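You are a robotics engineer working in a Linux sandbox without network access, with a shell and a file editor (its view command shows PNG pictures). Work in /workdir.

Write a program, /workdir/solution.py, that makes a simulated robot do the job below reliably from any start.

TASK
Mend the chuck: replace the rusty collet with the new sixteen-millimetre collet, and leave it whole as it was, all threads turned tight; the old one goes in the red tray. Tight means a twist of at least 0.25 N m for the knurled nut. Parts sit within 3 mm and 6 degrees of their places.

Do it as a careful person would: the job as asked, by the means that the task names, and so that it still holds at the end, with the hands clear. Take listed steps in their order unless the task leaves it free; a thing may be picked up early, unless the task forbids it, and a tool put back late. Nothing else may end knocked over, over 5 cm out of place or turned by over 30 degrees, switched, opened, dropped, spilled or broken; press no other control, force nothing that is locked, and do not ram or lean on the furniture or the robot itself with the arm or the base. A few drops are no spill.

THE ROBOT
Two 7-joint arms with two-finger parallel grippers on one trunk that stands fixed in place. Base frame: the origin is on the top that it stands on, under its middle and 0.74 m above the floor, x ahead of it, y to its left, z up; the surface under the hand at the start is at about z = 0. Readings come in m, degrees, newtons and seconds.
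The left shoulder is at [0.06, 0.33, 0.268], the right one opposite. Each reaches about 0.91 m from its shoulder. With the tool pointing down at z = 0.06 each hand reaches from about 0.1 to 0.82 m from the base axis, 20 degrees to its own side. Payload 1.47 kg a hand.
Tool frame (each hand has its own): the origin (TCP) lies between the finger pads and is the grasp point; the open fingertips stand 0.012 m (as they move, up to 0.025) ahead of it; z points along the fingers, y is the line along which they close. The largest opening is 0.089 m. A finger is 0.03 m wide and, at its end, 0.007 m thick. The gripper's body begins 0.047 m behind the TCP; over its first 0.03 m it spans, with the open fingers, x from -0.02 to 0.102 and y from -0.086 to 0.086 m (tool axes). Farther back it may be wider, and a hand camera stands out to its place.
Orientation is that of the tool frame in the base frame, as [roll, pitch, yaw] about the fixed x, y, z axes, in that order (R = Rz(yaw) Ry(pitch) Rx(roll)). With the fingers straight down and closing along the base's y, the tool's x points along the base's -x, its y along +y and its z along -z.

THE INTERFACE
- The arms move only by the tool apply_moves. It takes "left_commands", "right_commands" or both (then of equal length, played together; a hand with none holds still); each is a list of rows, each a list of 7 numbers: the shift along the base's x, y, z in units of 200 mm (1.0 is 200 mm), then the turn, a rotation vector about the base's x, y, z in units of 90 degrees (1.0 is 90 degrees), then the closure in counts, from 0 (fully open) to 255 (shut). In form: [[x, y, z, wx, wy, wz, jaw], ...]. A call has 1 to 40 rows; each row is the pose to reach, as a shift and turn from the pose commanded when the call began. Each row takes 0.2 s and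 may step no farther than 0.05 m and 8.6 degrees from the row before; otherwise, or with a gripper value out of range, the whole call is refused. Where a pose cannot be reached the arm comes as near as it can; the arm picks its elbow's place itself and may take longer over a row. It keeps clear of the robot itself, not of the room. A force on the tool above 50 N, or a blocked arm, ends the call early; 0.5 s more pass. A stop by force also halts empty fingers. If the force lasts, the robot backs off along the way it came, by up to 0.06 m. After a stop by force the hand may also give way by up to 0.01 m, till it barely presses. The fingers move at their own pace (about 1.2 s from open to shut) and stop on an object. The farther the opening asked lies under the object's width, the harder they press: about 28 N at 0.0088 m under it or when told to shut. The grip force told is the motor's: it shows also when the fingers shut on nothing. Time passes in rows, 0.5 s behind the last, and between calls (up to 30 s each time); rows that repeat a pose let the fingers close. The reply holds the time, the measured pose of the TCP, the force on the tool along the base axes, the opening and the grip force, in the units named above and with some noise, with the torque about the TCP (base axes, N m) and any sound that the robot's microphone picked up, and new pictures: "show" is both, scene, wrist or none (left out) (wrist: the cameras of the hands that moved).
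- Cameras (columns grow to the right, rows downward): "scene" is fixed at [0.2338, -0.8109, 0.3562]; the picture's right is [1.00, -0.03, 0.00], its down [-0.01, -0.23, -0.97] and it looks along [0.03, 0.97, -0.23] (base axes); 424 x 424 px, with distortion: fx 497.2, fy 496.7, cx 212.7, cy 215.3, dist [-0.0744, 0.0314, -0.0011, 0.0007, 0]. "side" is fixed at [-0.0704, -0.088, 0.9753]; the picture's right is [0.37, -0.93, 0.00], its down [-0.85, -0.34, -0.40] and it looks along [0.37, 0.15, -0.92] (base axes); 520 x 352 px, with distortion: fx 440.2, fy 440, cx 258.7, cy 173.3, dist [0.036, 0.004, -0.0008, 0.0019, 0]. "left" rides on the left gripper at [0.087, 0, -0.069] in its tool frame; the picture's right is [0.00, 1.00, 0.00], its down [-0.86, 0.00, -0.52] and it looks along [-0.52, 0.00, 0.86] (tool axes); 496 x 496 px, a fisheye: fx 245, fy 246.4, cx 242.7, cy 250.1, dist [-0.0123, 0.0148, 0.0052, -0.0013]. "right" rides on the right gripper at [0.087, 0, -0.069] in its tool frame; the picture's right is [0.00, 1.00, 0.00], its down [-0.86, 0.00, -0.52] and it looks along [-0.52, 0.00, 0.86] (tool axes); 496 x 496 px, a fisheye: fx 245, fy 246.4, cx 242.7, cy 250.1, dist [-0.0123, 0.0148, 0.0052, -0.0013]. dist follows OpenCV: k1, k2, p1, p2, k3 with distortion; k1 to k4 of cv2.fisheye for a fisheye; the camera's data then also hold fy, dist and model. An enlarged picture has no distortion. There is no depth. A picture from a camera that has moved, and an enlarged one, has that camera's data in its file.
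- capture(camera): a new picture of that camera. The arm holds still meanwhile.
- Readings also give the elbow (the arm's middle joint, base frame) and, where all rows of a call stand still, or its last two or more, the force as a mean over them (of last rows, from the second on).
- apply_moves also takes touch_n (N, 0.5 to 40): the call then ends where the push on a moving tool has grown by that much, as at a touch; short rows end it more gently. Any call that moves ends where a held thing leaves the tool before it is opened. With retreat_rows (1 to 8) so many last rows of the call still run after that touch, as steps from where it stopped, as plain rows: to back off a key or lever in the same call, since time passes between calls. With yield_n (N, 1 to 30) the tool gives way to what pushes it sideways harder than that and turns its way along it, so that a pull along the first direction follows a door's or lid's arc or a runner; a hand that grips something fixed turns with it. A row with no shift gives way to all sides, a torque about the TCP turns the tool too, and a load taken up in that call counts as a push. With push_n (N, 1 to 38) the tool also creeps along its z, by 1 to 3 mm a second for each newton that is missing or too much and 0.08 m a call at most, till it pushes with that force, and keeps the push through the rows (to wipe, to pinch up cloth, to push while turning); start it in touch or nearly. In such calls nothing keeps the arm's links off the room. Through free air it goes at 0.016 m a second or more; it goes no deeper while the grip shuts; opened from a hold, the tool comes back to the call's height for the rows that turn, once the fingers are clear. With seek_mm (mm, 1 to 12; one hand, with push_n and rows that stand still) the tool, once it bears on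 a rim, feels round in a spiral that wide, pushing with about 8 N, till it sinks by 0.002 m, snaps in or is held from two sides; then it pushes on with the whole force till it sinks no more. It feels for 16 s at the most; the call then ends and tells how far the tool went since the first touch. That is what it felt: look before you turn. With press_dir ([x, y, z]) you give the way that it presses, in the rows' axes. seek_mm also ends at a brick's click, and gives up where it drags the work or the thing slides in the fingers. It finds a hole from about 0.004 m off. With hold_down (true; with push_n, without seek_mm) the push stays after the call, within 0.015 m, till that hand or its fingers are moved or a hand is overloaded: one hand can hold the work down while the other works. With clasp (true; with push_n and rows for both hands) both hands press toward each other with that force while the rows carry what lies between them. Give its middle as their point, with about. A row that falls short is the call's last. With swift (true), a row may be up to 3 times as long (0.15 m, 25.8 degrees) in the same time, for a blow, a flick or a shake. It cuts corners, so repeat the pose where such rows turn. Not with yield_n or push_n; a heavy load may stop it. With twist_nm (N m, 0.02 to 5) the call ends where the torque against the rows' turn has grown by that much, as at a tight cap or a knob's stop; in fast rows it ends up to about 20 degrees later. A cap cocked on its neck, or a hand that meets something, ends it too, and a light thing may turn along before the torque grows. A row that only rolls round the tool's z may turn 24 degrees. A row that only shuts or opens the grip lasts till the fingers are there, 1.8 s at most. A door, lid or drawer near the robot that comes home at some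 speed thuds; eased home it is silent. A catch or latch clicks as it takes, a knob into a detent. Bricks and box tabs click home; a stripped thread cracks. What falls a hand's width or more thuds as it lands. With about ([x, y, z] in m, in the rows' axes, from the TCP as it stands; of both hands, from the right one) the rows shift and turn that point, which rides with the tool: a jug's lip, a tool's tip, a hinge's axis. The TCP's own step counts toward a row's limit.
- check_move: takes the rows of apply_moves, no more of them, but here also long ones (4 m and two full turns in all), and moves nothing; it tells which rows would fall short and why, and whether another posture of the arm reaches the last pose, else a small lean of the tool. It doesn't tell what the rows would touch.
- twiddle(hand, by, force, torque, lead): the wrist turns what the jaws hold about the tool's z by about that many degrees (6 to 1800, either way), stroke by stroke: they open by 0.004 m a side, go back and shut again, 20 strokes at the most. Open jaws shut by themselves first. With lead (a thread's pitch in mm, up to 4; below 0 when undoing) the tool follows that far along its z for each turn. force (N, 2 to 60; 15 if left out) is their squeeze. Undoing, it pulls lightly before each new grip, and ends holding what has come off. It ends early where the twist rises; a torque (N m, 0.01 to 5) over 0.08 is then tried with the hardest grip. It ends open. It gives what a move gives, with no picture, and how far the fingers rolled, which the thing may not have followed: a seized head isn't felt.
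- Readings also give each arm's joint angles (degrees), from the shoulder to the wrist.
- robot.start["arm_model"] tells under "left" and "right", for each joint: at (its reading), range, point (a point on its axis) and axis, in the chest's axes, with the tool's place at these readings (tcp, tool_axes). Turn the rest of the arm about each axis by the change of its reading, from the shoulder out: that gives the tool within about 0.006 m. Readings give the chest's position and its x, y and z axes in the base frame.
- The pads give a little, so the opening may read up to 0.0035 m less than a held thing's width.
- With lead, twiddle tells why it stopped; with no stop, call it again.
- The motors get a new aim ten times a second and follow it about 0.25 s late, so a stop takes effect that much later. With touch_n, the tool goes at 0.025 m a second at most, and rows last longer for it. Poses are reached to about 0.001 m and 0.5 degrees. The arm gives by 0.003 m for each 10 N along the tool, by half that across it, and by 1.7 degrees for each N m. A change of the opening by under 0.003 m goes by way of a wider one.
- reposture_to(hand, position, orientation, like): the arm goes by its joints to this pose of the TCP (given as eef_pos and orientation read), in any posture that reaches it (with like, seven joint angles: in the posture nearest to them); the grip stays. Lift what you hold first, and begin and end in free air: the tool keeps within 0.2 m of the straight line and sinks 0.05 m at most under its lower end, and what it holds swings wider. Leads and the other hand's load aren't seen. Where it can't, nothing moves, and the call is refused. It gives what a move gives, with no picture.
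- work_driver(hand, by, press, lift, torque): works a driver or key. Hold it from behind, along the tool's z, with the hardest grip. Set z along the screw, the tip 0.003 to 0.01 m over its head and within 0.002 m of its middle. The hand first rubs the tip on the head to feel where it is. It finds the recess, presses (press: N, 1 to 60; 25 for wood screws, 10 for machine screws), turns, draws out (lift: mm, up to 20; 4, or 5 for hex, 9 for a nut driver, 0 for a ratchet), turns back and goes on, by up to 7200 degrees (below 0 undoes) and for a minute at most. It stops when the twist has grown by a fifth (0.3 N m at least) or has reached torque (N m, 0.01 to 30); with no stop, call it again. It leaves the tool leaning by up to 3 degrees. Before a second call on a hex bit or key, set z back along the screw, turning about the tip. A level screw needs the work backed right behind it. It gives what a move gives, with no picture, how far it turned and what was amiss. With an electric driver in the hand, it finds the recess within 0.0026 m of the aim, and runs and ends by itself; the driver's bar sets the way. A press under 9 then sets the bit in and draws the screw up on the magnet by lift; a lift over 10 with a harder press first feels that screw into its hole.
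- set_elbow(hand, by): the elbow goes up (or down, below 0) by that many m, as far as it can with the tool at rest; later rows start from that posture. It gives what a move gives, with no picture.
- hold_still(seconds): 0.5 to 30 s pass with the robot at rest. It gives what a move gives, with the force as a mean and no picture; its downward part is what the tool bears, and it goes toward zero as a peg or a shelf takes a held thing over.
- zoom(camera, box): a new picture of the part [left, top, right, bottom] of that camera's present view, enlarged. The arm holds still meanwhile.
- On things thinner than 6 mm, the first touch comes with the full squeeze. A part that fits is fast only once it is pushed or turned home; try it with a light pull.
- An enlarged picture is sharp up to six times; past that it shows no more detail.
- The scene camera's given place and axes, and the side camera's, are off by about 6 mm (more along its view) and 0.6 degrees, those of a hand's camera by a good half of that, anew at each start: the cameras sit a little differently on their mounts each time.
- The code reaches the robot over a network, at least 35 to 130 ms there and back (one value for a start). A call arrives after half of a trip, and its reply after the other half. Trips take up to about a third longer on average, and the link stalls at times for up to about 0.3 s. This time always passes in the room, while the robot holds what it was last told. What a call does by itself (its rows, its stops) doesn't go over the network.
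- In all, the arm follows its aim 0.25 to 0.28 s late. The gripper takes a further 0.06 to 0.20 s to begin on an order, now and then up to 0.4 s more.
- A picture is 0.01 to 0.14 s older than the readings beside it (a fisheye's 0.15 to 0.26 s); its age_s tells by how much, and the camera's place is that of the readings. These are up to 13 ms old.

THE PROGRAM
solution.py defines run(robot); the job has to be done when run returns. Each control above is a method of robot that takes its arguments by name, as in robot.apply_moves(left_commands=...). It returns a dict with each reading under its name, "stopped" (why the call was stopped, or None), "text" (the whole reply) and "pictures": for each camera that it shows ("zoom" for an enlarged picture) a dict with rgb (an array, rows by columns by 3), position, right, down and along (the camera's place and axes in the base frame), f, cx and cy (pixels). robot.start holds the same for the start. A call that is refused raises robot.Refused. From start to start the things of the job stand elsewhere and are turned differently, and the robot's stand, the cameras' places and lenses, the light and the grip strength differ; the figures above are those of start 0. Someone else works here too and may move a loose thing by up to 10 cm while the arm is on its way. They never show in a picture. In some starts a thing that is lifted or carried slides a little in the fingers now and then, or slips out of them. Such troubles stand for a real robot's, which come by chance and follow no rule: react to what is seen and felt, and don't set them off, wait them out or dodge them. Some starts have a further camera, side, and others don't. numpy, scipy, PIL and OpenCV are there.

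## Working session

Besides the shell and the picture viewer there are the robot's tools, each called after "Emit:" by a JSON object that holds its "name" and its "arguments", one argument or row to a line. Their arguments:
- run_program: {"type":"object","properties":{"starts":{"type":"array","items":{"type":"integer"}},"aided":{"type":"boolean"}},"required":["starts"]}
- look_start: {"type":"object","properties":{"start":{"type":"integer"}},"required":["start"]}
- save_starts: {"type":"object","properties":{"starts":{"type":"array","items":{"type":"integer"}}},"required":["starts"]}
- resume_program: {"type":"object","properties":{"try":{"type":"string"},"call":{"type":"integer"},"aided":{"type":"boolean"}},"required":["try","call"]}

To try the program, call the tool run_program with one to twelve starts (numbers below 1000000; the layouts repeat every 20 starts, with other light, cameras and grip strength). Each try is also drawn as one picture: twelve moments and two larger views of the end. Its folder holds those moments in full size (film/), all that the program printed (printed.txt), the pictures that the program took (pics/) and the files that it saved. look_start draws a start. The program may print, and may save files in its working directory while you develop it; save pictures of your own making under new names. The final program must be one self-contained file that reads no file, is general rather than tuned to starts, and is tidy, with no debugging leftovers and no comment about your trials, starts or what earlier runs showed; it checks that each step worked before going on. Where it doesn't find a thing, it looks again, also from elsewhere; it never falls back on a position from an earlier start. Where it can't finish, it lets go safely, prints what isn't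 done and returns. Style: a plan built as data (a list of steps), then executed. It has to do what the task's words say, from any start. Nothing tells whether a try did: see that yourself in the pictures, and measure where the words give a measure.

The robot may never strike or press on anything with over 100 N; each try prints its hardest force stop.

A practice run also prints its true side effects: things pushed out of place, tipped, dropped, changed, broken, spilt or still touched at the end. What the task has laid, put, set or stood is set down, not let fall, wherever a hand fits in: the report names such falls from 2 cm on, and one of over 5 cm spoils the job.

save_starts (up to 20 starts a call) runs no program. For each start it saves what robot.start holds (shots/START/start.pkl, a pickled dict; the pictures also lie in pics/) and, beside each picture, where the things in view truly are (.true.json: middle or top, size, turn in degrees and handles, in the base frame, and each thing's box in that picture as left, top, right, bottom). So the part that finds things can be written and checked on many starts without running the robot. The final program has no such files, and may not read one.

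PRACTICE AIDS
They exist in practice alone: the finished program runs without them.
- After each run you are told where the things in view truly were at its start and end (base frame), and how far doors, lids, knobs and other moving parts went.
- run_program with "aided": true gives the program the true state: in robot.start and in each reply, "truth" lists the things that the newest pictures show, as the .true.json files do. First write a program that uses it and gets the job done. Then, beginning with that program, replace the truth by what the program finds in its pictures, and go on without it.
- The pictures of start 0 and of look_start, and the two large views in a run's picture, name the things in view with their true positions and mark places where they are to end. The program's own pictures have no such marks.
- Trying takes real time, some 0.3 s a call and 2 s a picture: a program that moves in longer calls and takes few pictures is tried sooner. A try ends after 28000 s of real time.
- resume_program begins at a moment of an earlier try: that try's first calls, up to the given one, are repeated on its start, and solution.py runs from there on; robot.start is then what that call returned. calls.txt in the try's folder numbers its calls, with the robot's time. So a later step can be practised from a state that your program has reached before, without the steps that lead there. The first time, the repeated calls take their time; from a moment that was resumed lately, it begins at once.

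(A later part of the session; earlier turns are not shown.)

```bash
cd /workdir; cat src/c_view.py src/d_find.py
```

```text
# ---------------------------------------------------------------- pictures of the parts

Part = namedtuple("Part", (
    "name",
    "profile",       # (radius, height over its middle) from the foot up
    "holes",         # radius of the hole in its foot and in its top
    "sharp",         # which of the corners from hole to hole show as edges even inside the outline
    "slits",
    "waist",         # height over its middle where it is gripped
    "lying",         # tilt of its axis when it lies on its side
    "sure"))         # score from which a fit in a picture is trusted
NUT = Part("nut", ((0.025, -0.0135), (0.025, 0.007), (0.0211, 0.0136)), (0.02, 0.0108),
           sharp=(0, 1, 4), slits=0, waist=-0.003, lying=90, sure=0.5)
NEW_COLLET = Part("new collet", ((0.011, -0.0205), (0.012, -0.0199), (0.01615, 0.0154), (0.01285, 0.0205)),
                  (0.008, 0.008), sharp=(0, 2, 3, 4, 5), slits=6, waist=0.0154, lying=83, sure=0.8)
OLD_COLLET = NEW_COLLET._replace(name="rusty collet", sure=0.7)

# Where a part is: its middle, its axis from foot to top, and how well a picture bears that out.
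Place = namedtuple("Place", "middle axis score", defaults=(UP, 1.0))

LEVEL, NO_TURN = np.eye(3)[:2], np.zeros((0, 3))     # directions and pivots for a fit


def extent(part, cosine):
    """How far a part reaches from its middle in a direction that has this cosine with its axis."""
    return max(radius * np.sqrt(max(1 - cosine ** 2, 0)) + height * cosine for radius, height in part.profile)


def span(part, cosine=0.0):
    return extent(part, cosine) + extent(part, -cosine)


def resting(part, point, axis=UP):
    """The place of a part that rests on a level surface at this point."""
    return Place(point + extent(part, -axis[2]) * UP, axis)


def resting_axes(part, step=15):
    return [UP, -UP] + [tilted(part.lying, heading) for heading in range(0, 360, step)]


class View:
    """A picture of a hand camera, plain (fisheye) or enlarged (no distortion)."""

    def __init__(self, picture, shift=0.0):
        self.picture = picture
        self.position = np.array(picture["position"]) + shift
        self.axes = np.array([picture[name] for name in ("right", "down", "along")])
        self.tone = np.log(picture["rgb"].astype(np.float32) + 12)
        self.matchers = None

    def project(self, points):
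        picture = self.picture
        x, y, z = np.moveaxis((points - self.position) @ self.axes.T, -1, 0)
        if picture.get("model") == "fisheye":
            off_axis = np.hypot(x, y) + 1e-9
            angle = np.arctan2(off_axis, z)
            scale = angle * np.polyval([*picture["dist"][::-1], 1], np.minimum(angle, 1.3) ** 2) / off_axis
        else:
            scale = 1 / np.maximum(z, 1e-3)
        return np.stack([picture["f"] * scale * x + picture["cx"],
                         picture.get("fy", picture["f"]) * scale * y + picture["cy"]], -1)

    def sample(self, image, points):
        """What an image laid over the picture holds at a table of points; 0 outside."""
        return cv2.remap(image, self.project(points).astype(np.float32), None, cv2.INTER_LINEAR)

    def pixels_per_metre(self, point):
        return np.linalg.norm(self.project(point + 0.001 * self.axes[0]) - self.project(point)) / 0.001

    def in_line(self, point, z):
        """The point at height z on the line of sight through another."""
        return self.position + (point - self.position) * (z - self.position[2]) / (point[2] - self.position[2])

    def sight_frame(self, point):
        """Two steps across the line of sight to a point, and a longer one along it."""
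        sight = (point - self.position) / np.linalg.norm(point - self.position)
        return np.vstack([spokes(sight, 4)[:2], 4 * sight])


def spokes(axis, count):
    """Unit vectors spread evenly round an axis."""
    first = np.cross(axis, [0.6, 0.48, 0.64])
    first /= np.linalg.norm(first)
    angles = np.arange(count) * 2 * np.pi / count
    return np.outer(np.cos(angles), first) + np.outer(np.sin(angles), np.cross(axis, first))


def corners_of(part):
    """A part's profile from the hole in its foot round to the hole in its top."""
    return np.array([(part.holes[0], part.profile[0][1]), *part.profile, (part.holes[1], part.profile[-1][1])])


def edges_of(part, middle, axis, eye):
    """Points on a part's outline and sharp edges as seen from the eye, and the edges' directions."""
    out, corners = spokes(axis, 48), corners_of(part)
    rings = [middle + radius * out + height * axis for radius, height in corners]
    hidden = np.zeros(len(out), bool)
    points, directions, facing = [], [], [hidden]
    for low, high, (dr, dh) in zip(rings, rings[1:], np.diff(corners, axis=0)):
        facing.append(np.sum((dh * out - dr * axis) * (eye - low), axis=1) > 0)
        for limb in np.flatnonzero(facing[-1] != np.roll(facing[-1], 1)):
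            for height in np.arange(0.002, dh, 0.0025):
                points.append(low[limb] + height / dh * (high[limb] - low[limb]))
                directions.append((high[limb] - low[limb]) / np.hypot(dr, dh))
    for number, (ring, below, above) in enumerate(zip(rings, facing, facing[1:] + [hidden])):
        shown = below | above if number in part.sharp else below ^ above
        points.extend(ring[shown])
        directions.extend(np.cross(axis, out[shown]))
    return np.array(points), np.array(directions)


def slits_of(part, middle, axis, eye, turns):
    """Points along a collet's slits for so many turns about its axis, and which of them show."""
    out = spokes(axis, part.slits * turns).reshape(part.slits, turns, 3)
    corners, points, shown = corners_of(part)[2:], [], []
    for (radius, height), (dr, dh), shares in zip(corners, np.diff(corners, axis=0),
                                                  ((0.35, 0.55, 0.75, 0.92), (0.25, 0.75), (0.25, 0.75))):
        for share in shares:
            points.append(middle + (radius + share * dr) * out + (height + share * dh) * axis)
            sight = (eye - points[-1]) / np.linalg.norm(eye - middle)
            shown.append(np.sum((dh * out - dr * axis) * sight, axis=-1) > 0.1 * np.hypot(dr, dh))
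    return np.vstack(points), np.vstack(shown)


class Matcher:
    """Rates how well a part's edges and slits lie on those in an enlarged picture."""

    def __init__(self, view, near, blur):
        self.view, picture = view, view.picture
        self.pinhole = np.array([[picture["f"], 0, picture["cx"]],
                                 [0, picture.get("fy", picture["f"]), picture["cy"]], [0, 0, 1]]) @ view.axes
        scale = view.pixels_per_metre(near)
        sigma = np.clip(blur * scale, 1.0, 12.0)
        smooth = cv2.GaussianBlur(view.tone, (0, 0), sigma)
        dx, dy = (cv2.Sobel(smooth, -1, *order, scale=sigma / 8) for order in ((1, 0), (0, 1)))
        xx, yy, xy = (np.einsum("ijk,ijk->ij", a, b) for a, b in ((dx, dx), (dy, dy), (dx, dy)))
        self.edges = np.dstack([yy - xx, -2 * xy]) / (np.sqrt(xx + yy) + 0.03)[..., None] ** 2
        grey = cv2.GaussianBlur(view.tone.mean(2), (0, 0), max(0.7, 0.00015 * scale))
        disc = cv2.getStructuringElement(cv2.MORPH_ELLIPSE, (2 * int(min(0.0008 * scale, 12)) + 3,) * 2)
        dark = cv2.morphologyEx(grey, cv2.MORPH_BLACKHAT, disc)
        self.slits = cv2.GaussianBlur(dark ** 2 / (dark ** 2 + 0.07 ** 2), (0, 0), sigma) * max(1.0, blur / 0.0004)
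        self.turns = int(0.01 / max(blur, 0.0003))

    def sample(self, image, points, shifts):
        """What an image holds at some points, in one row for each shift of them."""
        seen, moved = (np.float32(self.pinhole @ vectors.T) for vectors in (points - self.view.position, shifts))
        u, v, depth = moved[:, :, None] + seen[:, None]
        return cv2.remap(image, u / depth, v / depth, cv2.INTER_LINEAR).reshape(len(shifts), -1)

    def rate_edges(self, points, directions, shifts):
        along = self.view.project(points + 0.001 * directions) - self.view.project(points)
        twice = 2 * np.arctan2(along[:, 1], along[:, 0])
        weights = np.float32(np.c_[np.cos(twice), np.sin(twice)]).ravel() / len(points)
        return self.sample(self.edges, points, shifts) @ weights

    def rate_slits(self, points, shown, shifts):
        """How much better the best turn of the slits matches dark lines than the others do."""
        weights = (np.nonzero(shown)[1][:, None] == np.arange(self.turns)) / np.maximum(shown.sum(0), 12)
        by_turn = self.sample(self.slits, points[shown], shifts) @ np.float32(weights)
        return by_turn.max(1) - np.median(by_turn, axis=1)

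    def rate(self, part, middle, axis, shifts):
        scores = self.rate_edges(*edges_of(part, middle, axis, self.view.position), shifts)
        if part.slits:
            points, shown = slits_of(part, middle, axis, self.view.position, self.turns)
            if shown.any():
                scores += self.rate_slits(points, shown, shifts)
        return scores


def lattice(directions, step, count):
    """Shifts of up to count steps either way along each of the directions."""
    return step * np.array(list(product(range(-count, count + 1), repeat=len(directions)))) @ directions


def best_places(matcher, part, guesses, shifts):
    """Each guess moved by the shift that suits it best; the best of them first."""
    places = []
    for middle, axis, _ in guesses:
        scores = matcher.rate(part, middle, axis, shifts)
        places.append(Place(middle + shifts[scores.argmax()], axis, float(scores.max())))
    return sorted(places, key=lambda place: -place.score)


def fit_part(view, part, guesses, reach, free=LEVEL, pivots=NO_TURN):
    """The place that suits a part best, moving the guesses along the free directions and about the pivots."""
    view.matchers = view.matchers or [Matcher(view, guesses[0].middle, blur) for blur in (0.0008, 0.0004, 0.0002)]
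    rough, fine, finest = view.matchers
    fits = []
    for fit in best_places(rough, part, guesses, lattice(free, 0.0012, int(np.ceil(reach / 0.0012))))[:3]:
        for matcher, step, turn in ((rough, 0.0008, 6), (rough, 0.0005, 4), (fine, 0.0004, 2), (finest, 0.00017, 1)):
            axes = Rotation.from_rotvec(lattice(pivots, turn, 1), degrees=True).apply(fit.axis)
            fit = best_places(matcher, part, [fit._replace(axis=axis) for axis in axes], lattice(free, step, 2))[0]
        fits.append(fit)
    return max(fits, key=lambda fit: fit.score)


def fit_freely(view, part, guess, pivots=None):
    """A fit near a guess with its distance from the camera and its tilt (about the pivots) measured too."""
    pivots = spokes(guess.axis, 4)[:2] if pivots is None else pivots
    return fit_part(view, part, [guess], 0.002, view.sight_frame(guess.middle), pivots)


def fit_resting(view, part, point, floors, reach):
    """The fit of a part that shows near a point and rests, one way or another, on one of these levels."""
    guesses = [Place(view.in_line(point, floor + extent(part, -axis[2])), axis)
               for floor in floors for axis in resting_axes(part)]
    return fit_part(view, part, guesses, reach, LEVEL, UP[None])


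def has_wide_bore(view, fit):
    """Whether the upper end of a collet that stands shows a bore of 16 mm rather than a narrower one."""
    matcher, out = Matcher(view, fit.middle, 0.0003), spokes(fit.axis, 48)
    top = fit.middle + extent(NEW_COLLET, 1) * fit.axis * np.sign(fit.axis[2])
    shifts = lattice(spokes(fit.axis, 4)[:2], 0.0003, 1)
    *narrow, wide = (matcher.rate_edges(top + bore / 2 * out, np.cross(fit.axis, out), shifts).max()
                     for bore in (0.004, 0.006, 0.008, 0.01, 0.012, 0.016))
    return wide > 0.5 * max(narrow)


def is_rusty(view, fit, white):
    """Whether the collet fitted in this picture is brown, rather than bright or the tray's red."""
    core = fit.middle + 0.012 * spokes(fit.axis, 24) + np.linspace(-0.018, 0.018, 5)[:, None, None] * fit.axis
    upper = core[core[..., 2] > fit.middle[2] + 0.005]
    red, green, _ = np.median(view.sample(view.tone, upper[None])[0], axis=0) - white
    return 0.12 < red - green < 0.6


# ---------------------------------------------------------------- the table from above

CELL = 0.002
GRID = np.stack(np.meshgrid(np.arange(-0.1, 0.76, CELL), np.arange(-0.7, 0.7, CELL), [0.0], indexing="ij"), -1)[:, :, 0]

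ON_TABLE = (GRID[..., 0] > 0.02) & (GRID[..., 0] < 0.7) & (np.abs(GRID[..., 1]) < 0.55)

Placed = namedtuple("Placed", "point yaw")

LEAFLET_HALF, LEAFLET_TOP, LEAFLET_SLOPE = (0.21, 0.097), 0.265, 0.53
LEAFLET_PRINT = (     # a height on the sheet, and where along it there is blue and bare paper
    (0.03, (-0.145, -0.065, 0.055, 0.155), (-0.195, -0.01, 0.025, 0.19)),
    (0.05, (-0.135, -0.05, 0.057, 0.155), (-0.19, -0.005, 0.025, 0.19)),
    (0.093, (0.07, 0.105, 0.14), (-0.17, -0.03, 0.02, 0.19)),
    (0.125, (), (-0.15, -0.05, 0.06, 0.15)),
    (0.17, (-0.17, -0.09), (0.07,)))
TRAY_HALF, TRAY_TOP = (0.07, 0.055), 0.032


def ramp(values, low, high):
    return np.clip((values - low) / (high - low), 0, 1)


def ring_mean(plan, inner, outer):
    """For each cell, the mean over a ring round it."""
    ticks = np.arange(-round(outer / CELL), round(outer / CELL) + 1) * CELL
    radius = np.hypot(*np.meshgrid(ticks, ticks))
    kernel = ((radius >= inner) & (radius <= outer)).astype(np.float32)
    return cv2.filter2D(plan, -1, kernel / kernel.sum(), borderType=cv2.BORDER_CONSTANT)


def peaks(plan, least, spacing=0.03):
    """The places of a plan's maxima, the highest first."""
    tops = (plan == ndimage.maximum_filter(plan, int(2 * spacing / CELL))) & (plan > least)
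    return list(GRID[tops][np.argsort(-plan[tops])])


def box_corners(placed, half, heights):
    return np.array([placed.point + a * half[0] * unit(placed.yaw) + b * half[1] * unit(placed.yaw + 90) + z * UP
                     for a in (-1, 1) for b in (-1, 1) for z in heights])


def post_corners(point, radius, top):
    return np.vstack([level(point, z) + radius * spokes(UP, 12) for z in (0, top)])


def leaflet_corners(leaflet):
    depths = ((-LEAFLET_HALF[1], 0), (LEAFLET_HALF[1], 0), (LEAFLET_SLOPE * LEAFLET_TOP - LEAFLET_HALF[1], LEAFLET_TOP))
    return np.array([leaflet.point + side * LEAFLET_HALF[0] * unit(leaflet.yaw) + depth * unit(leaflet.yaw + 90) + z * UP
                     for side in (-1, 1) for depth, z in depths])


class Overview(View):
    """A whole fisheye picture, with its colours measured against the table's."""

    def __init__(self, picture, shift=0.0, white=None):
        super().__init__(picture, shift)
        rows, columns = np.indices(self.tone.shape[:2])
        self.open = ((np.hypot(columns - picture["cx"], rows - picture["cy"]) < 255) & (rows < 350)).astype(np.float32)
        self.white = np.median(self.tone[100:300, 130:360], axis=(0, 1)) if white is None else white
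        red, green, blue = np.moveaxis(cv2.GaussianBlur(self.tone - self.white, (0, 0), 0.8), -1, 0)
        self.blue = ramp(blue - red, 0.2, 0.35) * ramp(-red, 0.1, 0.3)
        self.red = ramp(red - green, 0.5, 0.7) * ramp(blue - green, -0.25, -0.15)
        self.rust = ramp(red - green, 0.15, 0.3) * ramp(green - blue, 0.0, 0.08)
        self.black = ramp(-np.maximum(red, blue), 0.35, 0.7)
        grey = (red + green + blue) / 3
        steep = np.hypot(*(cv2.Sobel(grey, -1, *order, scale=1 / 8) for order in ((1, 0), (0, 1))))
        self.taken = np.maximum.reduce([cv2.morphologyEx(ramp(steep, 0.015, 0.04), cv2.MORPH_CLOSE, np.ones((5, 5))),
                                        ramp(np.hypot(red - green, green - blue), 0.05, 0.09), self.black])

    def hide(self, corners, margin=3):
        """Leave out the part of the picture that a convex body fills."""
        lines = np.linspace(corners[:, None], corners[None], 5).reshape(-1, 3)
        outline = cv2.convexHull(np.clip(self.project(lines), -2000, 2000).astype(np.int32))
        cv2.fillConvexPoly(self.open, outline, 0)
        cv2.polylines(self.open, [outline], True, 0, 2 * margin)


def plan_of(views, quality, z, unseen=0.0):
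    """A quality of the pictures as it would lie on the level z, averaged over the views."""
    seen = sum(view.sample(view.open, GRID + z * UP) for view in views)
    total = sum(view.sample(view.open * getattr(view, quality), GRID + z * UP) for view in views)
    return np.where(seen > 0.5, total / np.maximum(seen, 0.5), np.float32(unseen))


def find_leaflet(views):
    """The leaflet's easel, by the blue drawings on its sheet."""
    margin, marks = 70, []
    for z, blue, bare in LEAFLET_PRINT:
        plan = cv2.GaussianBlur(cv2.dilate(plan_of(views, "blue", z), np.ones((3, 3))), (0, 0), 2)
        plan = np.pad(plan[::2, ::2], margin)
        depth = LEAFLET_SLOPE * z - LEAFLET_HALF[1] + 0.003
        marks += [(plan, along, depth, weight) for weight, row in ((1, blue), (-1, bare)) for along in row]
    best, found = 0.4 * sum(weight > 0 for *_, weight in marks), None
    places = GRID[::2, ::2]
    for yaw in range(-180, 180, 3):
        score = 0
        for plan, along, depth, weight in marks:
            i, j, _ = np.rint((along * unit(yaw) + depth * unit(yaw + 90)) / (2 * CELL)).astype(int) + margin
            score = score + weight * plan[i:i + places.shape[0], j:j + places.shape[1]]
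        if score.max() > best:
            best, found = score.max(), Placed(places.reshape(-1, 3)[score.argmax()], yaw)
    return found


def find_chuck(views):
    """Places where a black nut stands over a blue plate, the likeliest first."""
    return peaks(ring_mean(plan_of(views, "blue", 0.012), 0.04, 0.056)
                 * ring_mean(plan_of(views, "black", 0.088), 0.0, 0.024), 0.15)


def find_tray(views):
    """The red tray, from the view that shows it whole and most nearly from above."""
    found = []
    for view in views:
        labels, count = ndimage.label(plan_of([view], "red", TRAY_TOP * 0.6) > 0.5)
        for label in np.flatnonzero(np.bincount(labels.ravel())[1:] > 0.005 / CELL ** 2) + 1:
            middle, size, yaw = cv2.minAreaRect(GRID[labels == label][:, :2].astype(np.float32))
            misfit = np.abs(np.sort(size)[::-1] - np.multiply(TRAY_HALF, 2)).sum()
            if misfit < 0.05:
                found.append((misfit, Placed(level(middle), yaw if size[0] > size[1] else yaw + 90)))
    return min(found, key=lambda entry: entry[0])[1] if found else None


def find_blobs(views, quality, z, radius, near):
    """Places where a patch of some quality stands out from what is round it; clear ones near a point first."""
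    around = ring_mean(plan_of(views, "taken", z, unseen=0.5), 2 * radius, 3.2 * radius)
    clearness = ring_mean(plan_of(views, quality, z), 0.0, radius) * (1 - 0.8 * around)
    return peaks(clearness / (1 + (np.linalg.norm(GRID - level(near), axis=-1) / 0.4) ** 2), 0.15)


def find_changes(before, view):
    """Places where a thing as small as a part has come or gone between two pictures from one pose."""
    def detail(picture):
        plan = picture.sample(picture.tone, GRID + 0.015 * UP)
        return cv2.GaussianBlur(plan, (0, 0), 1) - cv2.GaussianBlur(plan, (0, 0), 15)

    old, new, square = detail(before), detail(view), np.ones((3, 3))
    changed = ramp(np.maximum(new - cv2.dilate(old, square), cv2.erode(old, square) - new).max(2), 0.03, 0.1)
    return peaks(ON_TABLE * (ring_mean(changed, 0.0, 0.018) - 1.5 * ring_mean(changed, 0.04, 0.06)), 0.15)
```

```bash
cd /workdir; cat src/e_bench.py src/z_dev.py
```

```text
# ---------------------------------------------------------------- what stands in the way

NUT_HOME, NUT_LOOSE, COLLET_HOME = 0.083, 0.087, 0.0715         # heights of their middles on the chuck
SOCKET_RIM, COLLET_TOP, NUT_TOP = 0.078, 0.092, 0.101
PLATE_RADIUS, PLATE_TOP, TRAY_FLOOR, BLOCK_TOP, CLUTTER_TOP = 0.078, 0.01, 0.004, 0.02, 0.05
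FLANGE_POST, SPINDLE_RADIUS = (0.042, 0.042), 0.026             # a post is a radius and a top
MAST_POSTS = (((0.0, 0.0), 0.045, 0.1), ((0.05, 0.0), 0.035, 0.11), ((-0.01, 0.0), 0.03, 1.0))
OWN_COLUMN, OTHER_COLUMN = (0.068, 0.35), (0.11, 0.7)
FENCE = ((0, 0.58), (90, 0.48), (135, 0.21), (180, 0.0), (270, 0.55), (315, 0.57))     # bearing and distance
ELBOW_FENCE = 0.455                                             # along y


def prism_distance(aside, above):
    """The distance from an upright prism, given how far a point is beside it and over it."""
    return np.hypot(np.maximum(aside, 0), np.maximum(above, 0)) + np.minimum(np.maximum(aside, above), 0)


def beside_box(points, placed, half):
    along, across = ((points - placed.point) @ unit(placed.yaw + turn) for turn in (0, 90))
    return prism_distance(np.abs(along) - half[0], np.abs(across) - half[1])


def signed_distance(taken):
    return CELL * (ndimage.distance_transform_edt(~taken) - ndimage.distance_transform_edt(taken))


def cells_near(point, radius):
    return apart(GRID, point) < radius


def read_plan(plan, points):
    return ndimage.map_coordinates(plan, np.moveaxis(points - GRID[0, 0], -1, 0)[:2] / CELL, order=1, mode="nearest")


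class Bench:
    """Where the things on the table were last seen."""

    def __init__(self, arms):
        self.arms = arms
        self.chuck = self.leaflet = self.tray = None
        self.taken = np.full(GRID.shape[:2], 0.5, np.float32)    # 0 bare table, 1 not, 0.5 never seen
        self.clutter = self.bare = np.ones(GRID.shape[:2])       # distance from unknown things, and from the unseen too

    def on_chuck(self, point):
        return apart(point, self.chuck) < SPINDLE_RADIUS and point[2] > 0.06

    def in_tray(self, point):
        return beside_box(point, self.tray, TRAY_HALF) < -0.004 and point[2] < TRAY_TOP

    def floor(self, points):
        """The highest of the levels under some points."""
        if (apart(points, self.chuck) < PLATE_RADIUS + 0.008).any():
            return PLATE_TOP
        return TRAY_FLOOR if (beside_box(points, self.tray, TRAY_HALF) < 0).any() else 0.0

    def remember(self, view):
        """Note where a picture shows bare table, and hide the big known things in it."""
        for point, radius, top in [*MAST_POSTS, *((arm.base, *OWN_COLUMN) for arm in self.arms)]:
            view.hide(post_corners(point, radius, min(top, 0.3)))
        if self.leaflet:
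            view.hide(leaflet_corners(self.leaflet), 5)
        seen = view.sample(view.open, GRID + 0.02 * UP) > 0.99
        self.taken[seen] = view.sample(view.taken, GRID + 0.02 * UP)[seen]

    def mind_clutter(self, except_at):
        """Count what is not bare table as low clutter, but for the known things and the part at a point."""
        taken = self.taken * ~cells_near(except_at, 0.038)
        self.bare = signed_distance(ndimage.median_filter(taken, 7) > 0.4)
        unknown = ~cells_near(self.chuck, 0.09) & (beside_box(GRID, self.tray, TRAY_HALF) > 0.02)
        self.clutter = signed_distance(ndimage.binary_opening(taken > 0.6, np.ones((5, 5))) & unknown)

    def clearance(self, arm, centres, radii, spindle_top):
        """How far each row of balls on an arm stays from what it must not touch, and from what it should not."""
        posts = [*MAST_POSTS, (self.chuck, *FLANGE_POST), (self.chuck, SPINDLE_RADIUS, spindle_top),
                 *((other.base, *(OWN_COLUMN if other is arm else OTHER_COLUMN)) for other in self.arms)]
        heights = centres[..., 2]
        fixed = [prism_distance(apart(centres, point) - radius, heights - top) for point, radius, top in posts]
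        walls = np.abs(beside_box(centres, self.tray, TRAY_HALF) + 0.002) - 0.002
        loose = prism_distance(walls, heights - TRAY_TOP)
        if self.leaflet:
            depth = (centres - self.leaflet.point) @ unit(self.leaflet.yaw + 90) + LEAFLET_HALF[1]
            before = (LEAFLET_SLOPE * heights - depth) / np.hypot(1, LEAFLET_SLOPE)
            whole = prism_distance(beside_box(centres, self.leaflet, LEAFLET_HALF), heights - LEAFLET_TOP)
            loose = np.minimum(loose, np.maximum(whole, before) - 0.008)
        brushed = loose + 0.014 * (heights < 0.045)      # fingertips may brush what gives way
        clutter = prism_distance(read_plan(self.clutter, centres), heights - CLUTTER_TOP)
        return (np.min([*fixed, brushed], axis=0) - radii).min(1), (np.minimum(loose, clutter) - radii).min(1)

    def bare_spots(self):
        """Points before the robot with bare table all round, the roomy ones near the chuck first."""
        points = np.array(list(product(np.arange(0.14, 0.55, 0.02), np.arange(-0.36, 0.37, 0.02), [0.0])))
        room = np.minimum.reduce([
            np.minimum(read_plan(self.bare, points), 0.085),
            apart(points, self.chuck) - PLATE_RADIUS,
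            beside_box(points, self.tray, TRAY_HALF),
            beside_box(points, self.leaflet, LEAFLET_HALF) if self.leaflet else np.ones(len(points))])
        order = np.argsort(0.25 * apart(points, self.chuck) - room)
        return points[order[room[order] > 0.05]]


# ---------------------------------------------------------------- how to hold a part

FINGER_TIP, FINGER_HALF, PAD = 0.0245, 0.015, 0.0153     # ahead of and beside the TCP
LEANS = range(-63, 36, 7)
SLACK, ASIDE = 0.014, 0.01           # of the open fingers round a part; of a grip that dodges a neighbour
ALIKE = np.cos(np.radians(4))        # of two directions in which a part may be held
DETOUR = 0.06                        # the cost of setting a part down on the way


class Hold(namedtuple("Hold", "part offset slant")):
    """How a part sits between the fingers: its middle and its axis in the tool frame."""

    @classmethod
    def on(cls, part, axis, pose):
        """The hold on a part's waist; the pads turn its axis along them or across them."""
        slant = pose.axes().T @ axis
        slant = slant * ([0, 1, 0] if abs(slant[1]) > 0.7 else [1, 0, 1])
        slant /= np.linalg.norm(slant)
        return cls(part, np.array([0, 0, PAD]) - part.waist * slant * [1, 0, 1], slant)

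    def gap(self):
        return span(self.part, self.slant[1])

    def opening(self):
        return self.gap() + SLACK

    def place(self, pose):
        return Place(pose.point + pose.axes() @ self.offset, pose.axes() @ self.slant)

    def pose(self, like, middle):
        """The pose, turned like another, that has the part's middle at a point."""
        return like._replace(point=middle - like.axes() @ self.offset)

    def kept_over(self, floor, like, middle):
        """This hold, shifted if need be so that the fingertips stay over a floor."""
        up = like.axes()[2]
        tips = self.pose(like, middle).point[2] - FINGER_TIP * abs(up[2]) - FINGER_HALF * abs(up[0])
        return self._replace(offset=self.offset - max(floor + 0.0012 - tips, 0) * up)


# One way of holding a part at a place, with the level that the fingertips must stay over.
Stance = namedtuple("Stance", "cost pose hold place floor")
Move = namedtuple("Move", "cost arm grip goal")


class Planner:
    """Chooses arms, grips and places to set a part down. Costs stand for tight room and strain."""

    def __init__(self, bench):
        self.bench = bench
        self.failed = []         # poses of grips that did not take

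    def tightness(self, arm, stances):
        """For each stance how tight the room is round it and on its way in; infinite where there is none."""
        poses, clearance = [stance.pose for stance in stances], self.bench.clearance
        tops = np.array([[0.0 if self.bench.on_chuck(stance.place.middle) else NUT_TOP] for stance in stances])
        centres, radii = arm.balls(poses, [stance.hold.opening() for stance in stances])
        firm, soft = clearance(arm, centres, radii, tops)
        firm_back, soft_back = clearance(arm, *arm.balls([pose.backed() for pose in poses], WIDEST), tops)
        free = (firm > -0.003) & (firm_back > 0.004)
        for way, limit in FENCE:         # walls may stand beyond it
            out = centres @ unit(way)
            free &= out[:, WRIST] < np.maximum(limit, out[:, TIPS].mean(1) + 0.02)
        lacks = 0.02 - np.minimum(firm, firm_back), 0.015 - np.minimum(soft, soft_back)
        return np.where(free, np.maximum(lacks, 0).sum(0), np.inf)

    def ways_to_hold(self, arm, part, place):
        """All stances at a place, with the cost of their strain."""
        middle, axis = place.middle, place.axis
        outward, reach = arm.outward(middle), apart(middle, arm.base)
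        support = SOCKET_RIM if part.slits and self.bench.on_chuck(middle) else middle[2] - extent(part, -axis[2])
        headings, manners = outward + np.arange(-135, 136, 15), [(lean, 0.0) for lean in LEANS]
        if abs(axis[2]) < 0.9:
            headings, manners = bearing(axis) + np.arange(0, 360, 90), manners + [(0, -ASIDE), (0, ASIDE)]
        for heading in headings if reach < 0.7 else ():
            across = unit(heading + 90)
            if 0.45 < abs(axis @ across) < 0.95:
                continue
            fingers = middle + np.outer((-0.5, 0.5), across) * (span(part, axis @ across) + SLACK)
            floor = max(support, self.bench.floor(fingers))
            failed = [old.ahead(PAD) for old in self.failed if abs(wrap(2 * (old.heading - heading))) < 50]
            for lean, aside in manners:
                pose = Pose(middle, heading, lean)
                plain = Hold.on(part, axis, pose)
                hold = plain._replace(offset=plain.offset + [aside, 0, 0]).kept_over(floor, pose, middle)
                pose = hold.pose(pose, middle)
                doubt = sum(0.1 * np.exp(-(apart(pose.ahead(PAD), old) / 0.012) ** 2) for old in failed)
                strain = (4e-5 * abs(wrap(heading - outward)) + 4e-4 * abs(lean) + 0.1 * max(reach - 0.5, 0)
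                          + 0.5 * np.linalg.norm(hold.offset - plain.offset) + 0.006 * abs(hold.slant[1]))
                yield Stance(strain + doubt, pose, hold, place, floor)

    def stances(self, arm, part, places, slant=None):
        """For each place and slant the best stance that an arm reaches clear of things; the best first."""
        stances = [stance for place in places for stance in self.ways_to_hold(arm, part, place)
                   if slant is None or stance.hold.slant @ slant > ALIKE]
        if stances:
            stances = [stance._replace(cost=stance.cost + tight)
                       for stance, tight in zip(stances, self.tightness(arm, stances)) if tight < np.inf]
        if stances:
            poses, backed = zip(*((stance.pose, stance.pose.backed()) for stance in stances))
            elbows = arm.elbows([pose.at(0.16) for pose in backed])
            stances = compress(stances, arm.reaches(poses) & arm.reaches(backed) & (elbows[:, 1] < ELBOW_FENCE))
        best = {}
        for stance in sorted(stances, key=lambda stance: stance.cost):
            best.setdefault((id(stance.place), *stance.hold.slant.round(2)), stance)
        return list(best.values())

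    def spare_places(self, part, axes, count, spacing):
        """Places on bare table, spread apart, that are easy for the arms."""
        points = []
        for point in self.bench.bare_spots():
            if (all(apart(point, arm.base) > 0.22 for arm in self.bench.arms)
                    and all(apart(point, other) > spacing for other in points)):
                points.append(point)
        return [resting(part, point, axis) for point in points[:count] for axis in axes]

    def next_move(self, part, start, goals, arm_at_work):
        """The first move of the best way to one of the goals, by way of places on the table if need be."""
        def stances_at(places):
            return {arm: self.stances(arm, part, places) for arm in self.bench.arms}

        grips, puts = stances_at([start]), stances_at(goals)
        moves = moves_between(grips, puts)
        if not any(move.cost < DETOUR for move in moves):
            places = self.spare_places(part, resting_axes(part, 45), 6, 0.1)
            stops = stances_at(places)
            for _ in range(3):
                onward, puts = puts, {arm: [] for arm in stops}
                for place in places:
                    here = {arm: [stance for stance in stops[arm] if stance.place is place] for arm in stops}
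                    rest = min((move.cost for move in moves_between(here, onward)), default=None)
                    for arm in here if rest is not None else ():
                        puts[arm] += [stance._replace(cost=stance.cost + DETOUR + rest) for stance in here[arm]]
                moves += moves_between(grips, puts)
        if not moves:
            raise Trouble(f"no hand gets at the {part.name}")
        return min(moves, key=lambda move: move.cost - 0.008 * (move.arm is arm_at_work))


def moves_between(grips, puts):
    """For each arm the best pair of a grip and a stance for setting down that hold the part alike."""
    moves = []
    for arm in (arm for arm in grips if grips[arm] and puts[arm]):
        costs, slants = ([np.array([read(stance) for stance in stances[arm]]) for stances in (grips, puts)]
                         for read in (lambda stance: stance.cost, lambda stance: stance.hold.slant))
        table = np.where(slants[0] @ slants[1].T > ALIKE, np.add.outer(*costs), np.inf)
        if table.min() < np.inf:
            first, second = np.unravel_index(table.argmin(), table.shape)
            grip, put = grips[arm][first], puts[arm][second]
            hold = grip.hold.kept_over(put.floor, put.pose, put.place.middle)
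            grip = grip._replace(hold=hold, pose=hold.pose(grip.pose, grip.place.middle))
            moves.append(Move(table.min(), arm, grip, put.place))
    return moves


# ---- development only
import pickle, traceback
np.set_printoptions(suppress=True, precision=4, linewidth=200)
LOG = []; JOB = []; NAMES = {"nut": "knurled nut", "new collet": "sixteen-millimetre collet", "rusty collet": "rusty collet"}
def note(tag, *args):
    job = JOB[0]; truth = {t["name"]: t for t in job.link.reply.get("truth") or []}
    text = []
    for a in args:
        if isinstance(a, View): continue
        if isinstance(a, Place):
            text.append(f"{a.middle} ax {np.round(a.axis, 2)} s {a.score:.2f}")
            t = truth.get(NAMES.get(args[0])) if isinstance(args[0], str) else None
            if t and tag != "move": text.append(f"err {np.round((a.middle - t['centre']) * 1e3, 1)} tilt {t['tilt']}")
        elif isinstance(a, Pose): text.append(f"{a.point} h{a.heading:.0f} l{a.lean:.0f}")
        else: text.append(str(np.round(a, 4)) if isinstance(a, float) else str(a))
    with open("notes.txt", "a") as f: print(job.link.reply["time"], job.arm.side[0], tag, *text, file=f)
    views = [a for a in args if isinstance(a, View)]
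    if views and args[1].score > 0.3:
        LOG.append(dict(tag=tag, time=job.link.reply["time"], name=args[0], fit=tuple(args[1]), pic=views[0].picture, position=views[0].position,
                        truth=truth, tcp=job.arm.read("eef_pos"), axes=job.arm.axes(), white=job.eyes[job.arm].first and job.eyes[job.arm].first.white, extra=args[3:], chuck=job.bench.chuck))
        with open("log.pkl", "ab") as f: pickle.dump(LOG.pop(), f)
_init = Job.__init__
def _new(self, robot):
    _init(self, robot); JOB.append(self)
Job.__init__ = _new
_call = Link.call
def _logged(self, control, **kw):
    r = _call(self, control, **kw)
    if control in ("apply_moves", "reposture_to", "set_elbow"):
        side = "left" if "left_commands" in kw or kw.get("hand") == "left" else "right"
        with open("joints.txt", "a") as f: print(r["time"], side[0], control[:5], np.round(r[side + "_eef_pos"], 3), np.round(r[side + "_orientation"]), np.round(r[side + "_joint angles"]).astype(int), np.round(r[side + "_elbow"], 2), file=f)
    if control in ("apply_moves", "reposture_to") and r["stopped"] and "as much as was asked" not in r["stopped"]: note("STOP", r["stopped"])
    if control == "apply_moves":
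        extra = [l for l in r["text"].split("\n") if l and not l.startswith(("left_", "right_", "chest", "time")) and "stopped" not in l and "allow" not in l and "so far" not in l]
        if extra: note("TEXT", extra)
    return r
Link.call = _logged
_print = print
def print(*a, **k):
    if "file" not in k: note("PRINT", *a)
    if "file" in k or "Could not" not in a[0]: _print(*a, **k)
_run = run
def run(robot):
    try: _run(robot)
    except Exception:
        note("CRASH", traceback.format_exc()); _print("CRASH", traceback.format_exc()[-300:])

INJECT = 0.0
_follow = Arm.follow
_rng = []
def _slippery(self, poses, **options):
    job = JOB[0]
    if not _rng: _rng.append(np.random.default_rng(int(abs(job.right.chain.tcp.sum() + job.eyes[job.right].lens.position.sum()) * 1e7) + SEED)); _rng.append({})
    rng, count = _rng
    part = job.hold.part if job.hold and self is job.arm else None
    if part and len(poses) > 3 and count.get(part, 0) < LIMIT and rng.random() < INJECT:
        count[part] = count.get(part, 0) + 1
        k = rng.integers(1, len(poses) - 1)
        _follow(self, poses[:k])
        here = self.pose()
        if here.point[2] > 0.085: _follow(self, self.between(here, here._replace(lean=np.clip(here.lean + rng.uniform(-25, 25), -60, 30)), 0.02))
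        self.opening = self.gap() + 0.012
        step = poses[k].point - poses[k - 1].point
        self.play([(step * 0.6, np.zeros(3)), (step * 1.2, np.zeros(3))])
        self.set_fingers(0.0)
        note("INJECTED drop", part.name, here)
        return "the held thing left the tool"
    return _follow(self, poses, **options)
Arm.follow = _slippery
SEED, LIMIT = 0, 1
```

```bash
cd /workdir; sed -n 1,300p src/f_job.py
```

```text
# ---------------------------------------------------------------- the job

PITCH, STROKE = 0.0015, 270                  # of the thread; one turn of the wrist
TIGHT, PROOFS = 0.33, 3                      # a twist in N m, and how often it has to be read
LIFT = 0.04                                  # of a held part, from and over its place
PATIENCE = 1500                              # seconds after which a failed step is not tried again
LOOKOUTS = ({"left": 15, "right": 30}, {"left": 55, "right": 0}, {"left": 0, "right": 60})
NUT_HOLD = Hold.on(NUT, UP, Pose(None, 0, 0))


class Eye:
    """The camera on one hand."""

    def __init__(self, arm):
        self.arm = arm
        self.lens = View(arm.link.reply["pictures"][arm.side])
        self.lens_from = arm.read("eef_pos"), arm.axes()
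        self.error = np.zeros(3)     # of its mounting, in the tool frame
        self.chuck = None            # where the chuck is by this arm's readings
        self.first = None            # its first overview

    def overview(self):
        arm = self.arm
        picture = arm.link.call("capture", camera=arm.side)["pictures"][arm.side]
        view = Overview(picture, arm.axes() @ self.error, self.first and self.first.white)
        self.first = self.first or view
        for side in (-1, 1):
            finger = [(x, side * (arm.gap() / 2 + y), z) for x in (-0.016, 0.016)
                      for y, z in ((0, 0.025), (0.012, 0.025), (0, -0.04), (0.03, -0.04))]
            view.hide(arm.read("eef_pos") + np.array(finger) @ arm.axes().T)
        return view

    def close_up(self, point, size=0.1):
        """An enlarged picture of a square this wide round a point."""
        arm, (origin, axes) = self.arm, self.lens_from
        point = origin + axes @ arm.axes().T @ (point - arm.read("eef_pos"))
        side = len(self.lens.tone)
        half = np.clip(self.lens.pixels_per_metre(point) * size / 2, side / 12, side / 3)
        middle = np.clip(self.lens.project(point), half, side - 1 - half)
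        box = [int(v) for v in (*(middle - half), *(middle + half))]
        return View(arm.link.call("zoom", camera=arm.side, box=box)["pictures"]["zoom"], arm.axes() @ self.error)

    def is_collet(self, view, collet, fit):
        """Whether a fitted collet has the colour and the bore of this one."""
        return (is_rusty(view, fit, self.first.white) == (collet is OLD_COLLET)
                and (abs(fit.axis[2]) < 0.8 or has_wide_bore(view, fit)))


class Job:
    """The steps of the repair and the checks on them."""

    def __init__(self, robot):
        self.link = Link(robot)
        self.arms = self.right, self.left = Arm(self.link, "right"), Arm(self.link, "left")
        self.eyes = {arm: Eye(arm) for arm in self.arms}
        self.bench = Bench(self.arms)
        self.planner = Planner(self.bench)
        self.arm = self.right        # the one at work
        self.hold = None             # on the part in its fingers
        self.seen = {}               # where each part was last seen or left
        self.misled = {part: [] for part in (NUT, OLD_COLLET, NEW_COLLET)}       # where it was not after all

    @property
    def eye(self):
        return self.eyes[self.arm]

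    def at_chuck(self, height):
        return Place(level(self.bench.chuck, height))

    def is_upright_on_chuck(self, place, slack):
        return apart(place.middle, self.bench.chuck) < slack and angle_between(place.axis, UP) < 7

    # ------------------------------------------------------------ getting about

    def lookout(self, arm, inward, reach=0.33):
        """A pose high over the table, swung so far from straight ahead towards the other arm."""
        return Pose(arm.base + reach * unit(inward * arm.sign) + 0.42 * UP, inward * arm.sign, 0.0)

    def travel(self, goal, arm=None):
        """Go to a pose over the table by the lowest way that is clear."""
        arm = arm or self.arm
        arm.centre_elbow()
        start, hold = arm.pose(), self.hold if arm is self.arm else None
        spindle_top = NUT_TOP if not hold else COLLET_TOP if hold.part is NUT else SOCKET_RIM
        if not hold:
            arm.opening = WIDEST
        for height in (0.0, 0.115, 0.15, 0.18, 0.22, 0.28, 0.35)[int(apart(start.point, goal.point) > 0.04):]:
            stations = start.at(max(start.point[2], height)), goal.at(max(goal.point[2], height))
            way = arm.between(*stations, 0.02)
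            centres, radii = arm.balls(way, hold.gap() if hold else WIDEST)
            if hold:
                centres, radii = np.hstack([centres, [[hold.place(pose).middle] for pose in way]]), np.r_[radii, 0.022]
            if np.min(self.bench.clearance(arm, centres, radii, spindle_top)) > 0.003:
                break
        arm.move(*stations, goal, stride=0.025 if hold else 0.04)

    def take_over(self, arm, points):
        """Let an arm work at these points, with the other one parked out of its way."""
        other = self.left if arm is self.right else self.right
        points = points + [arm.pose().ahead(-WRIST_BACK)]
        park = max(self.lookout(other, 10), self.lookout(other, 0, 0.43),
                   key=lambda park: min(0.22, *(apart(park.point, point) for point in points)))
        if np.linalg.norm(other.pose().point - park.point) > 0.04:
            self.travel(park, other)
        self.arm = arm
        if self.eye.chuck is not None:
            self.bench.chuck = self.eye.chuck

    def turning_arm(self):
        """Put an arm to work that can turn the nut through whole strokes."""
        point = level(self.bench.chuck, NUT_TOP)
        for arm in sorted(self.arms, key=lambda arm: (apart(point, arm.base) > 0.48, arm is not self.arm)):
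            ends = [Pose(point, arm.outward(point) + way * STROKE / 2, 0) for way in (-1, 1)]
            if arm.reaches(ends + [pose.backed() for pose in ends]).all():
                self.take_over(arm, [point])
                return arm
        raise Trouble("no hand can turn the nut")

    # ------------------------------------------------------------ looking

    def measure(self, part, point, reach):
        """The best fit of a part near a point in the working hand's camera; a wrong collet scores nothing."""
        view, on_chuck = self.eye.close_up(point, 0.06 + 2 * reach), self.bench.on_chuck(point)
        if on_chuck:
            home = self.at_chuck(NUT_HOME if part is NUT else COLLET_HOME).middle
            axes = [UP, -UP] + [tilted(tilt, heading) for tilt in (15, 35, 85) for heading in range(0, 360, 45)]
            guesses = [Place(home + rise * UP, axis) for rise in (0, 0.006, 0.013, 0.021) for axis in axes]
            fit = fit_freely(view, part, fit_part(view, part, guesses, 0.01))
        else:
            near = np.linalg.norm(view.position - point) < 0.25          # heights cannot be told from afar
            fit = fit_resting(view, part, point, {self.bench.floor(point[None]), 0.0, near * BLOCK_TOP}, reach)
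            if 0.7 < fit.score / part.sure < 1.2:
                propped = fit_freely(view, part, fit_freely(view, part, fit))
                if propped.score > fit.score + 0.25 * part.sure:
                    fit = propped if near else fit._replace(score=propped.score)
        note("see", part.name, fit, view, point, reach)
        if part.slits and not self.eye.is_collet(view, part, fit):
            note("wrong kind")
            return fit._replace(score=0.0)
        if part.slits and on_chuck and fit.middle[2] < COLLET_HOME + 0.003 and self.is_upright_on_chuck(fit, 0.008):
            return Place(home, UP, fit.score)        # the socket centres a collet that is this deep in it
        return fit

    def recognise(self, part, point, reach=0.018):
        """The place of a part if the working hand's camera clearly shows it near a point, else None."""
        fit = self.measure(part, point, reach)
        if fit.score < part.sure:
            return None
        self.seen[part] = fit.middle
        return fit

    def look_on_chuck(self, part):
        """The place of a part if it is on the chuck, else None."""
        arm, middle = self.arm, self.at_chuck(NUT_HOME).middle
        if apart(arm.pose().point, middle) < 0.01 and abs(arm.pose().lean) < 2:
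            heading = arm.pose().heading
        else:
            heading = self.turning_arm().outward(middle)
        self.travel(Pose(level(self.bench.chuck, 0.147), heading, 0))
        return self.recognise(part, middle)

    def likely_points(self, part):
        """Points on the table where a part may be, judged from where the working hand is."""
        view, bench, near, first = self.eye.overview(), self.bench, self.seen.get(part), self.eye.first
        bench.tray = find_tray([view]) or bench.tray
        bench.remember(view)
        view.hide(post_corners(bench.chuck, 0.03, NUT_TOP))
        view.taken *= 1 - cv2.dilate(np.maximum(view.blue, view.red), np.ones((7, 7)))
        quality = {NUT: "black", OLD_COLLET: "rust", NEW_COLLET: "taken"}[part]
        blobs = find_blobs([view], quality, 0.018, span(part) / 2, bench.chuck if near is None else near)[:5]
        changes = find_changes(first, view)[:6] if np.linalg.norm(first.position - view.position) < 0.03 else []
        note("points", np.round(changes, 2)[:, :2].tolist() if changes else None)
        tried = [self.seen[other] for other in self.seen if other is not part and not bench.on_chuck(self.seen[other])]
        for point in ([] if near is None or bench.on_chuck(near) else [near]) + blobs[:1] + changes + blobs[1:]:
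            if all(apart(point, other) > 0.012 for other in tried):
                tried.append(point)
                yield level(point, 0.018)

    def sightings(self, part):
        """Fits of a part, first on the chuck if it may be there and then all over the table."""
        near = self.seen.get(part, self.bench.chuck)
        if part in self.seen and apart(near, self.bench.chuck) < 0.07:
            yield self.look_on_chuck(part)
        arms = sorted(self.arms, key=lambda arm: apart(near, arm.base) - 0.15 * (arm is self.arm))
        for swings, arm in product(LOOKOUTS, arms):
            pose = self.lookout(arm, swings[arm.side])
            self.take_over(arm, [pose.point])
            self.travel(pose)
            for point in self.likely_points(part):
                yield self.measure(part, point, 0.024)

    def find(self, part):
        """The place of a part: the first sure one, else the likeliest that a closer look has not ruled out."""
        best = Place(None, UP, 0.8 * part.sure)
        for fit in filter(None, self.sightings(part)):
            misled = sum(apart(fit.middle, point) < 0.015 for point in self.misled[part])
            if fit.score * 0.9 ** misled > best.score:
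                best = fit._replace(score=fit.score * 0.9 ** misled)
            if best.score > part.sure:
                break
        if best.middle is None:
            raise Trouble(f"the {part.name} is nowhere to be seen")
        self.seen[part] = best.middle
        return best

    def look_in_hand(self):
        """Measure how the held part sits now, for it may have slid or swung between the pads."""
        hold, axes, tcp = self.hold, self.arm.axes(), self.arm.read("eef_pos")
        part, place = hold.part, hold.place(self.arm.pose())
        view, waist = self.eye.close_up(place.middle, 0.09), place.middle + part.waist * place.axis
        swings = Rotation.from_rotvec(np.outer(range(-90, 91, 6), axes[:, 1]), degrees=True).apply(place.axis)
        guesses = [Place(waist - part.waist * axis, axis) for axis in swings]
        moved = fit_part(view, part, guesses, 0.012, axes.T[::2], axes.T[1:2])
        moved, kept = (fit_part(view, part, [guess], 0.001, axes.T) for guess in (moved, place))
        fit = moved if moved.score > 1.12 * kept.score else kept
        note("in hand", part.name, fit, view, place.middle, place.axis, round(kept.score, 2), round(moved.score, 2))
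        if fit.score > part.sure:
            self.hold = Hold(part, axes.T @ (fit.middle - tcp), axes.T @ fit.axis)

    def tray_has_moved(self):
        tray = find_tray([self.eye.overview()])
        note("tray", self.bench.tray, tray)
        if tray and apart(tray.point, self.bench.tray.point) > 0.025:
            self.bench.tray = tray
            return True
        return False

    # ------------------------------------------------------------ holding

    def holds(self):
        return self.hold and abs(self.arm.gap() - self.hold.gap()) < 0.004

    def close(self, hold):
        gap = self.arm.set_fingers(0.0)
        note("gap", gap, self.arm.read("gripper_force"), self.arm.read("ft_force"))
        if abs(gap - hold.gap()) > 0.004:
            raise Trouble(f"the fingers closed to {gap:.3f} m, not on the {hold.part.name}")

    def reach_for(self, pose, hold):
        """Bring the fingers round a part, giving up at an early touch."""
        arm = self.arm
        arm.opening = hold.opening()
        arm.move(pose.backed())
        if not arm.feel(pose.point - arm.pose().point, 4):
            arm.settle(pose)
        elif np.linalg.norm(pose.point - arm.pose().point) > 0.009:
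            raise Trouble("the fingers met something on the way in")

    def pick(self, pose, hold):
        """Grip a part and lift it gently."""
        self.planner.failed.append(pose)
        self.reach_for(pose, hold)
        self.close(hold)
        self.planner.failed.pop()
        self.hold = hold._replace(offset=hold.offset + [1, 0, 1] * ((pose.point - self.arm.pose().point) @ pose.axes()))
        if self.arm.feel(0.012 * UP, 12):
            raise Trouble(f"the {hold.part.name} does not come along")

    def carry(self, goals):
        """Take the held part to over one of the goals; gives the pose that sets it down there, and the goal."""
        arm, part = self.arm, self.hold.part
        arm.move(arm.pose().shifted((LIFT - 0.012) * UP), stride=0.02)
        for _ in range(4):
            slant = self.hold.slant
            stance = next(iter(self.planner.stances(arm, part, goals(), slant)), None)
            if not stance:
                raise Trouble(f"the {part.name} cannot be set down as it is held")
            goal = stance.place
            self.take_over(arm, [goal.middle, stance.pose.ahead(-WRIST_BACK)])
            self.travel(self.hold.pose(stance.pose, goal.middle).shifted(LIFT * UP))
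            if not self.holds():
                raise Trouble(f"the {part.name} has left the fingers")
            self.look_in_hand()
            if angle_between(slant, self.hold.slant) < 6 and not (self.bench.in_tray(goal.middle) and self.tray_has_moved()):
                askew = np.cross(self.hold.slant, stance.hold.slant)[1]
                return self.hold.pose(stance.pose._replace(lean=stance.pose.lean - np.degrees(askew)), goal.middle), goal
        raise Trouble(f"the {part.name} does not keep still in the fingers")

    def put(self, goals):
        """Set the held part down at one of the goals, and tell which."""
        arm, part = self.arm, self.hold.part
        pose, goal = self.carry(goals)
        arm.move(pose.shifted(LIFT * UP), stride=0.02)
        touched = any(arm.feel(pose.point + z * UP - arm.pose().point, 4) for z in (0.012, -0.008, -0.04))
        note("lower", arm.pose().point - pose.point, arm.pose().lean, arm.read("ft_force"))
        self.bench.taken[cells_near(goal.middle, 0.025)] = 1
        if not self.holds():
            raise Trouble(f"the {part.name} has left the fingers")
        if not touched or arm.pose().point[2] > pose.point[2] + 0.011:
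            raise Trouble(f"the {part.name} did not come to rest where it should")
        self.release()
        return goal

    def release(self):
        arm = self.arm
        if self.hold:
            self.seen[self.hold.part] = self.hold.place(arm.pose()).middle
        self.hold = None
```

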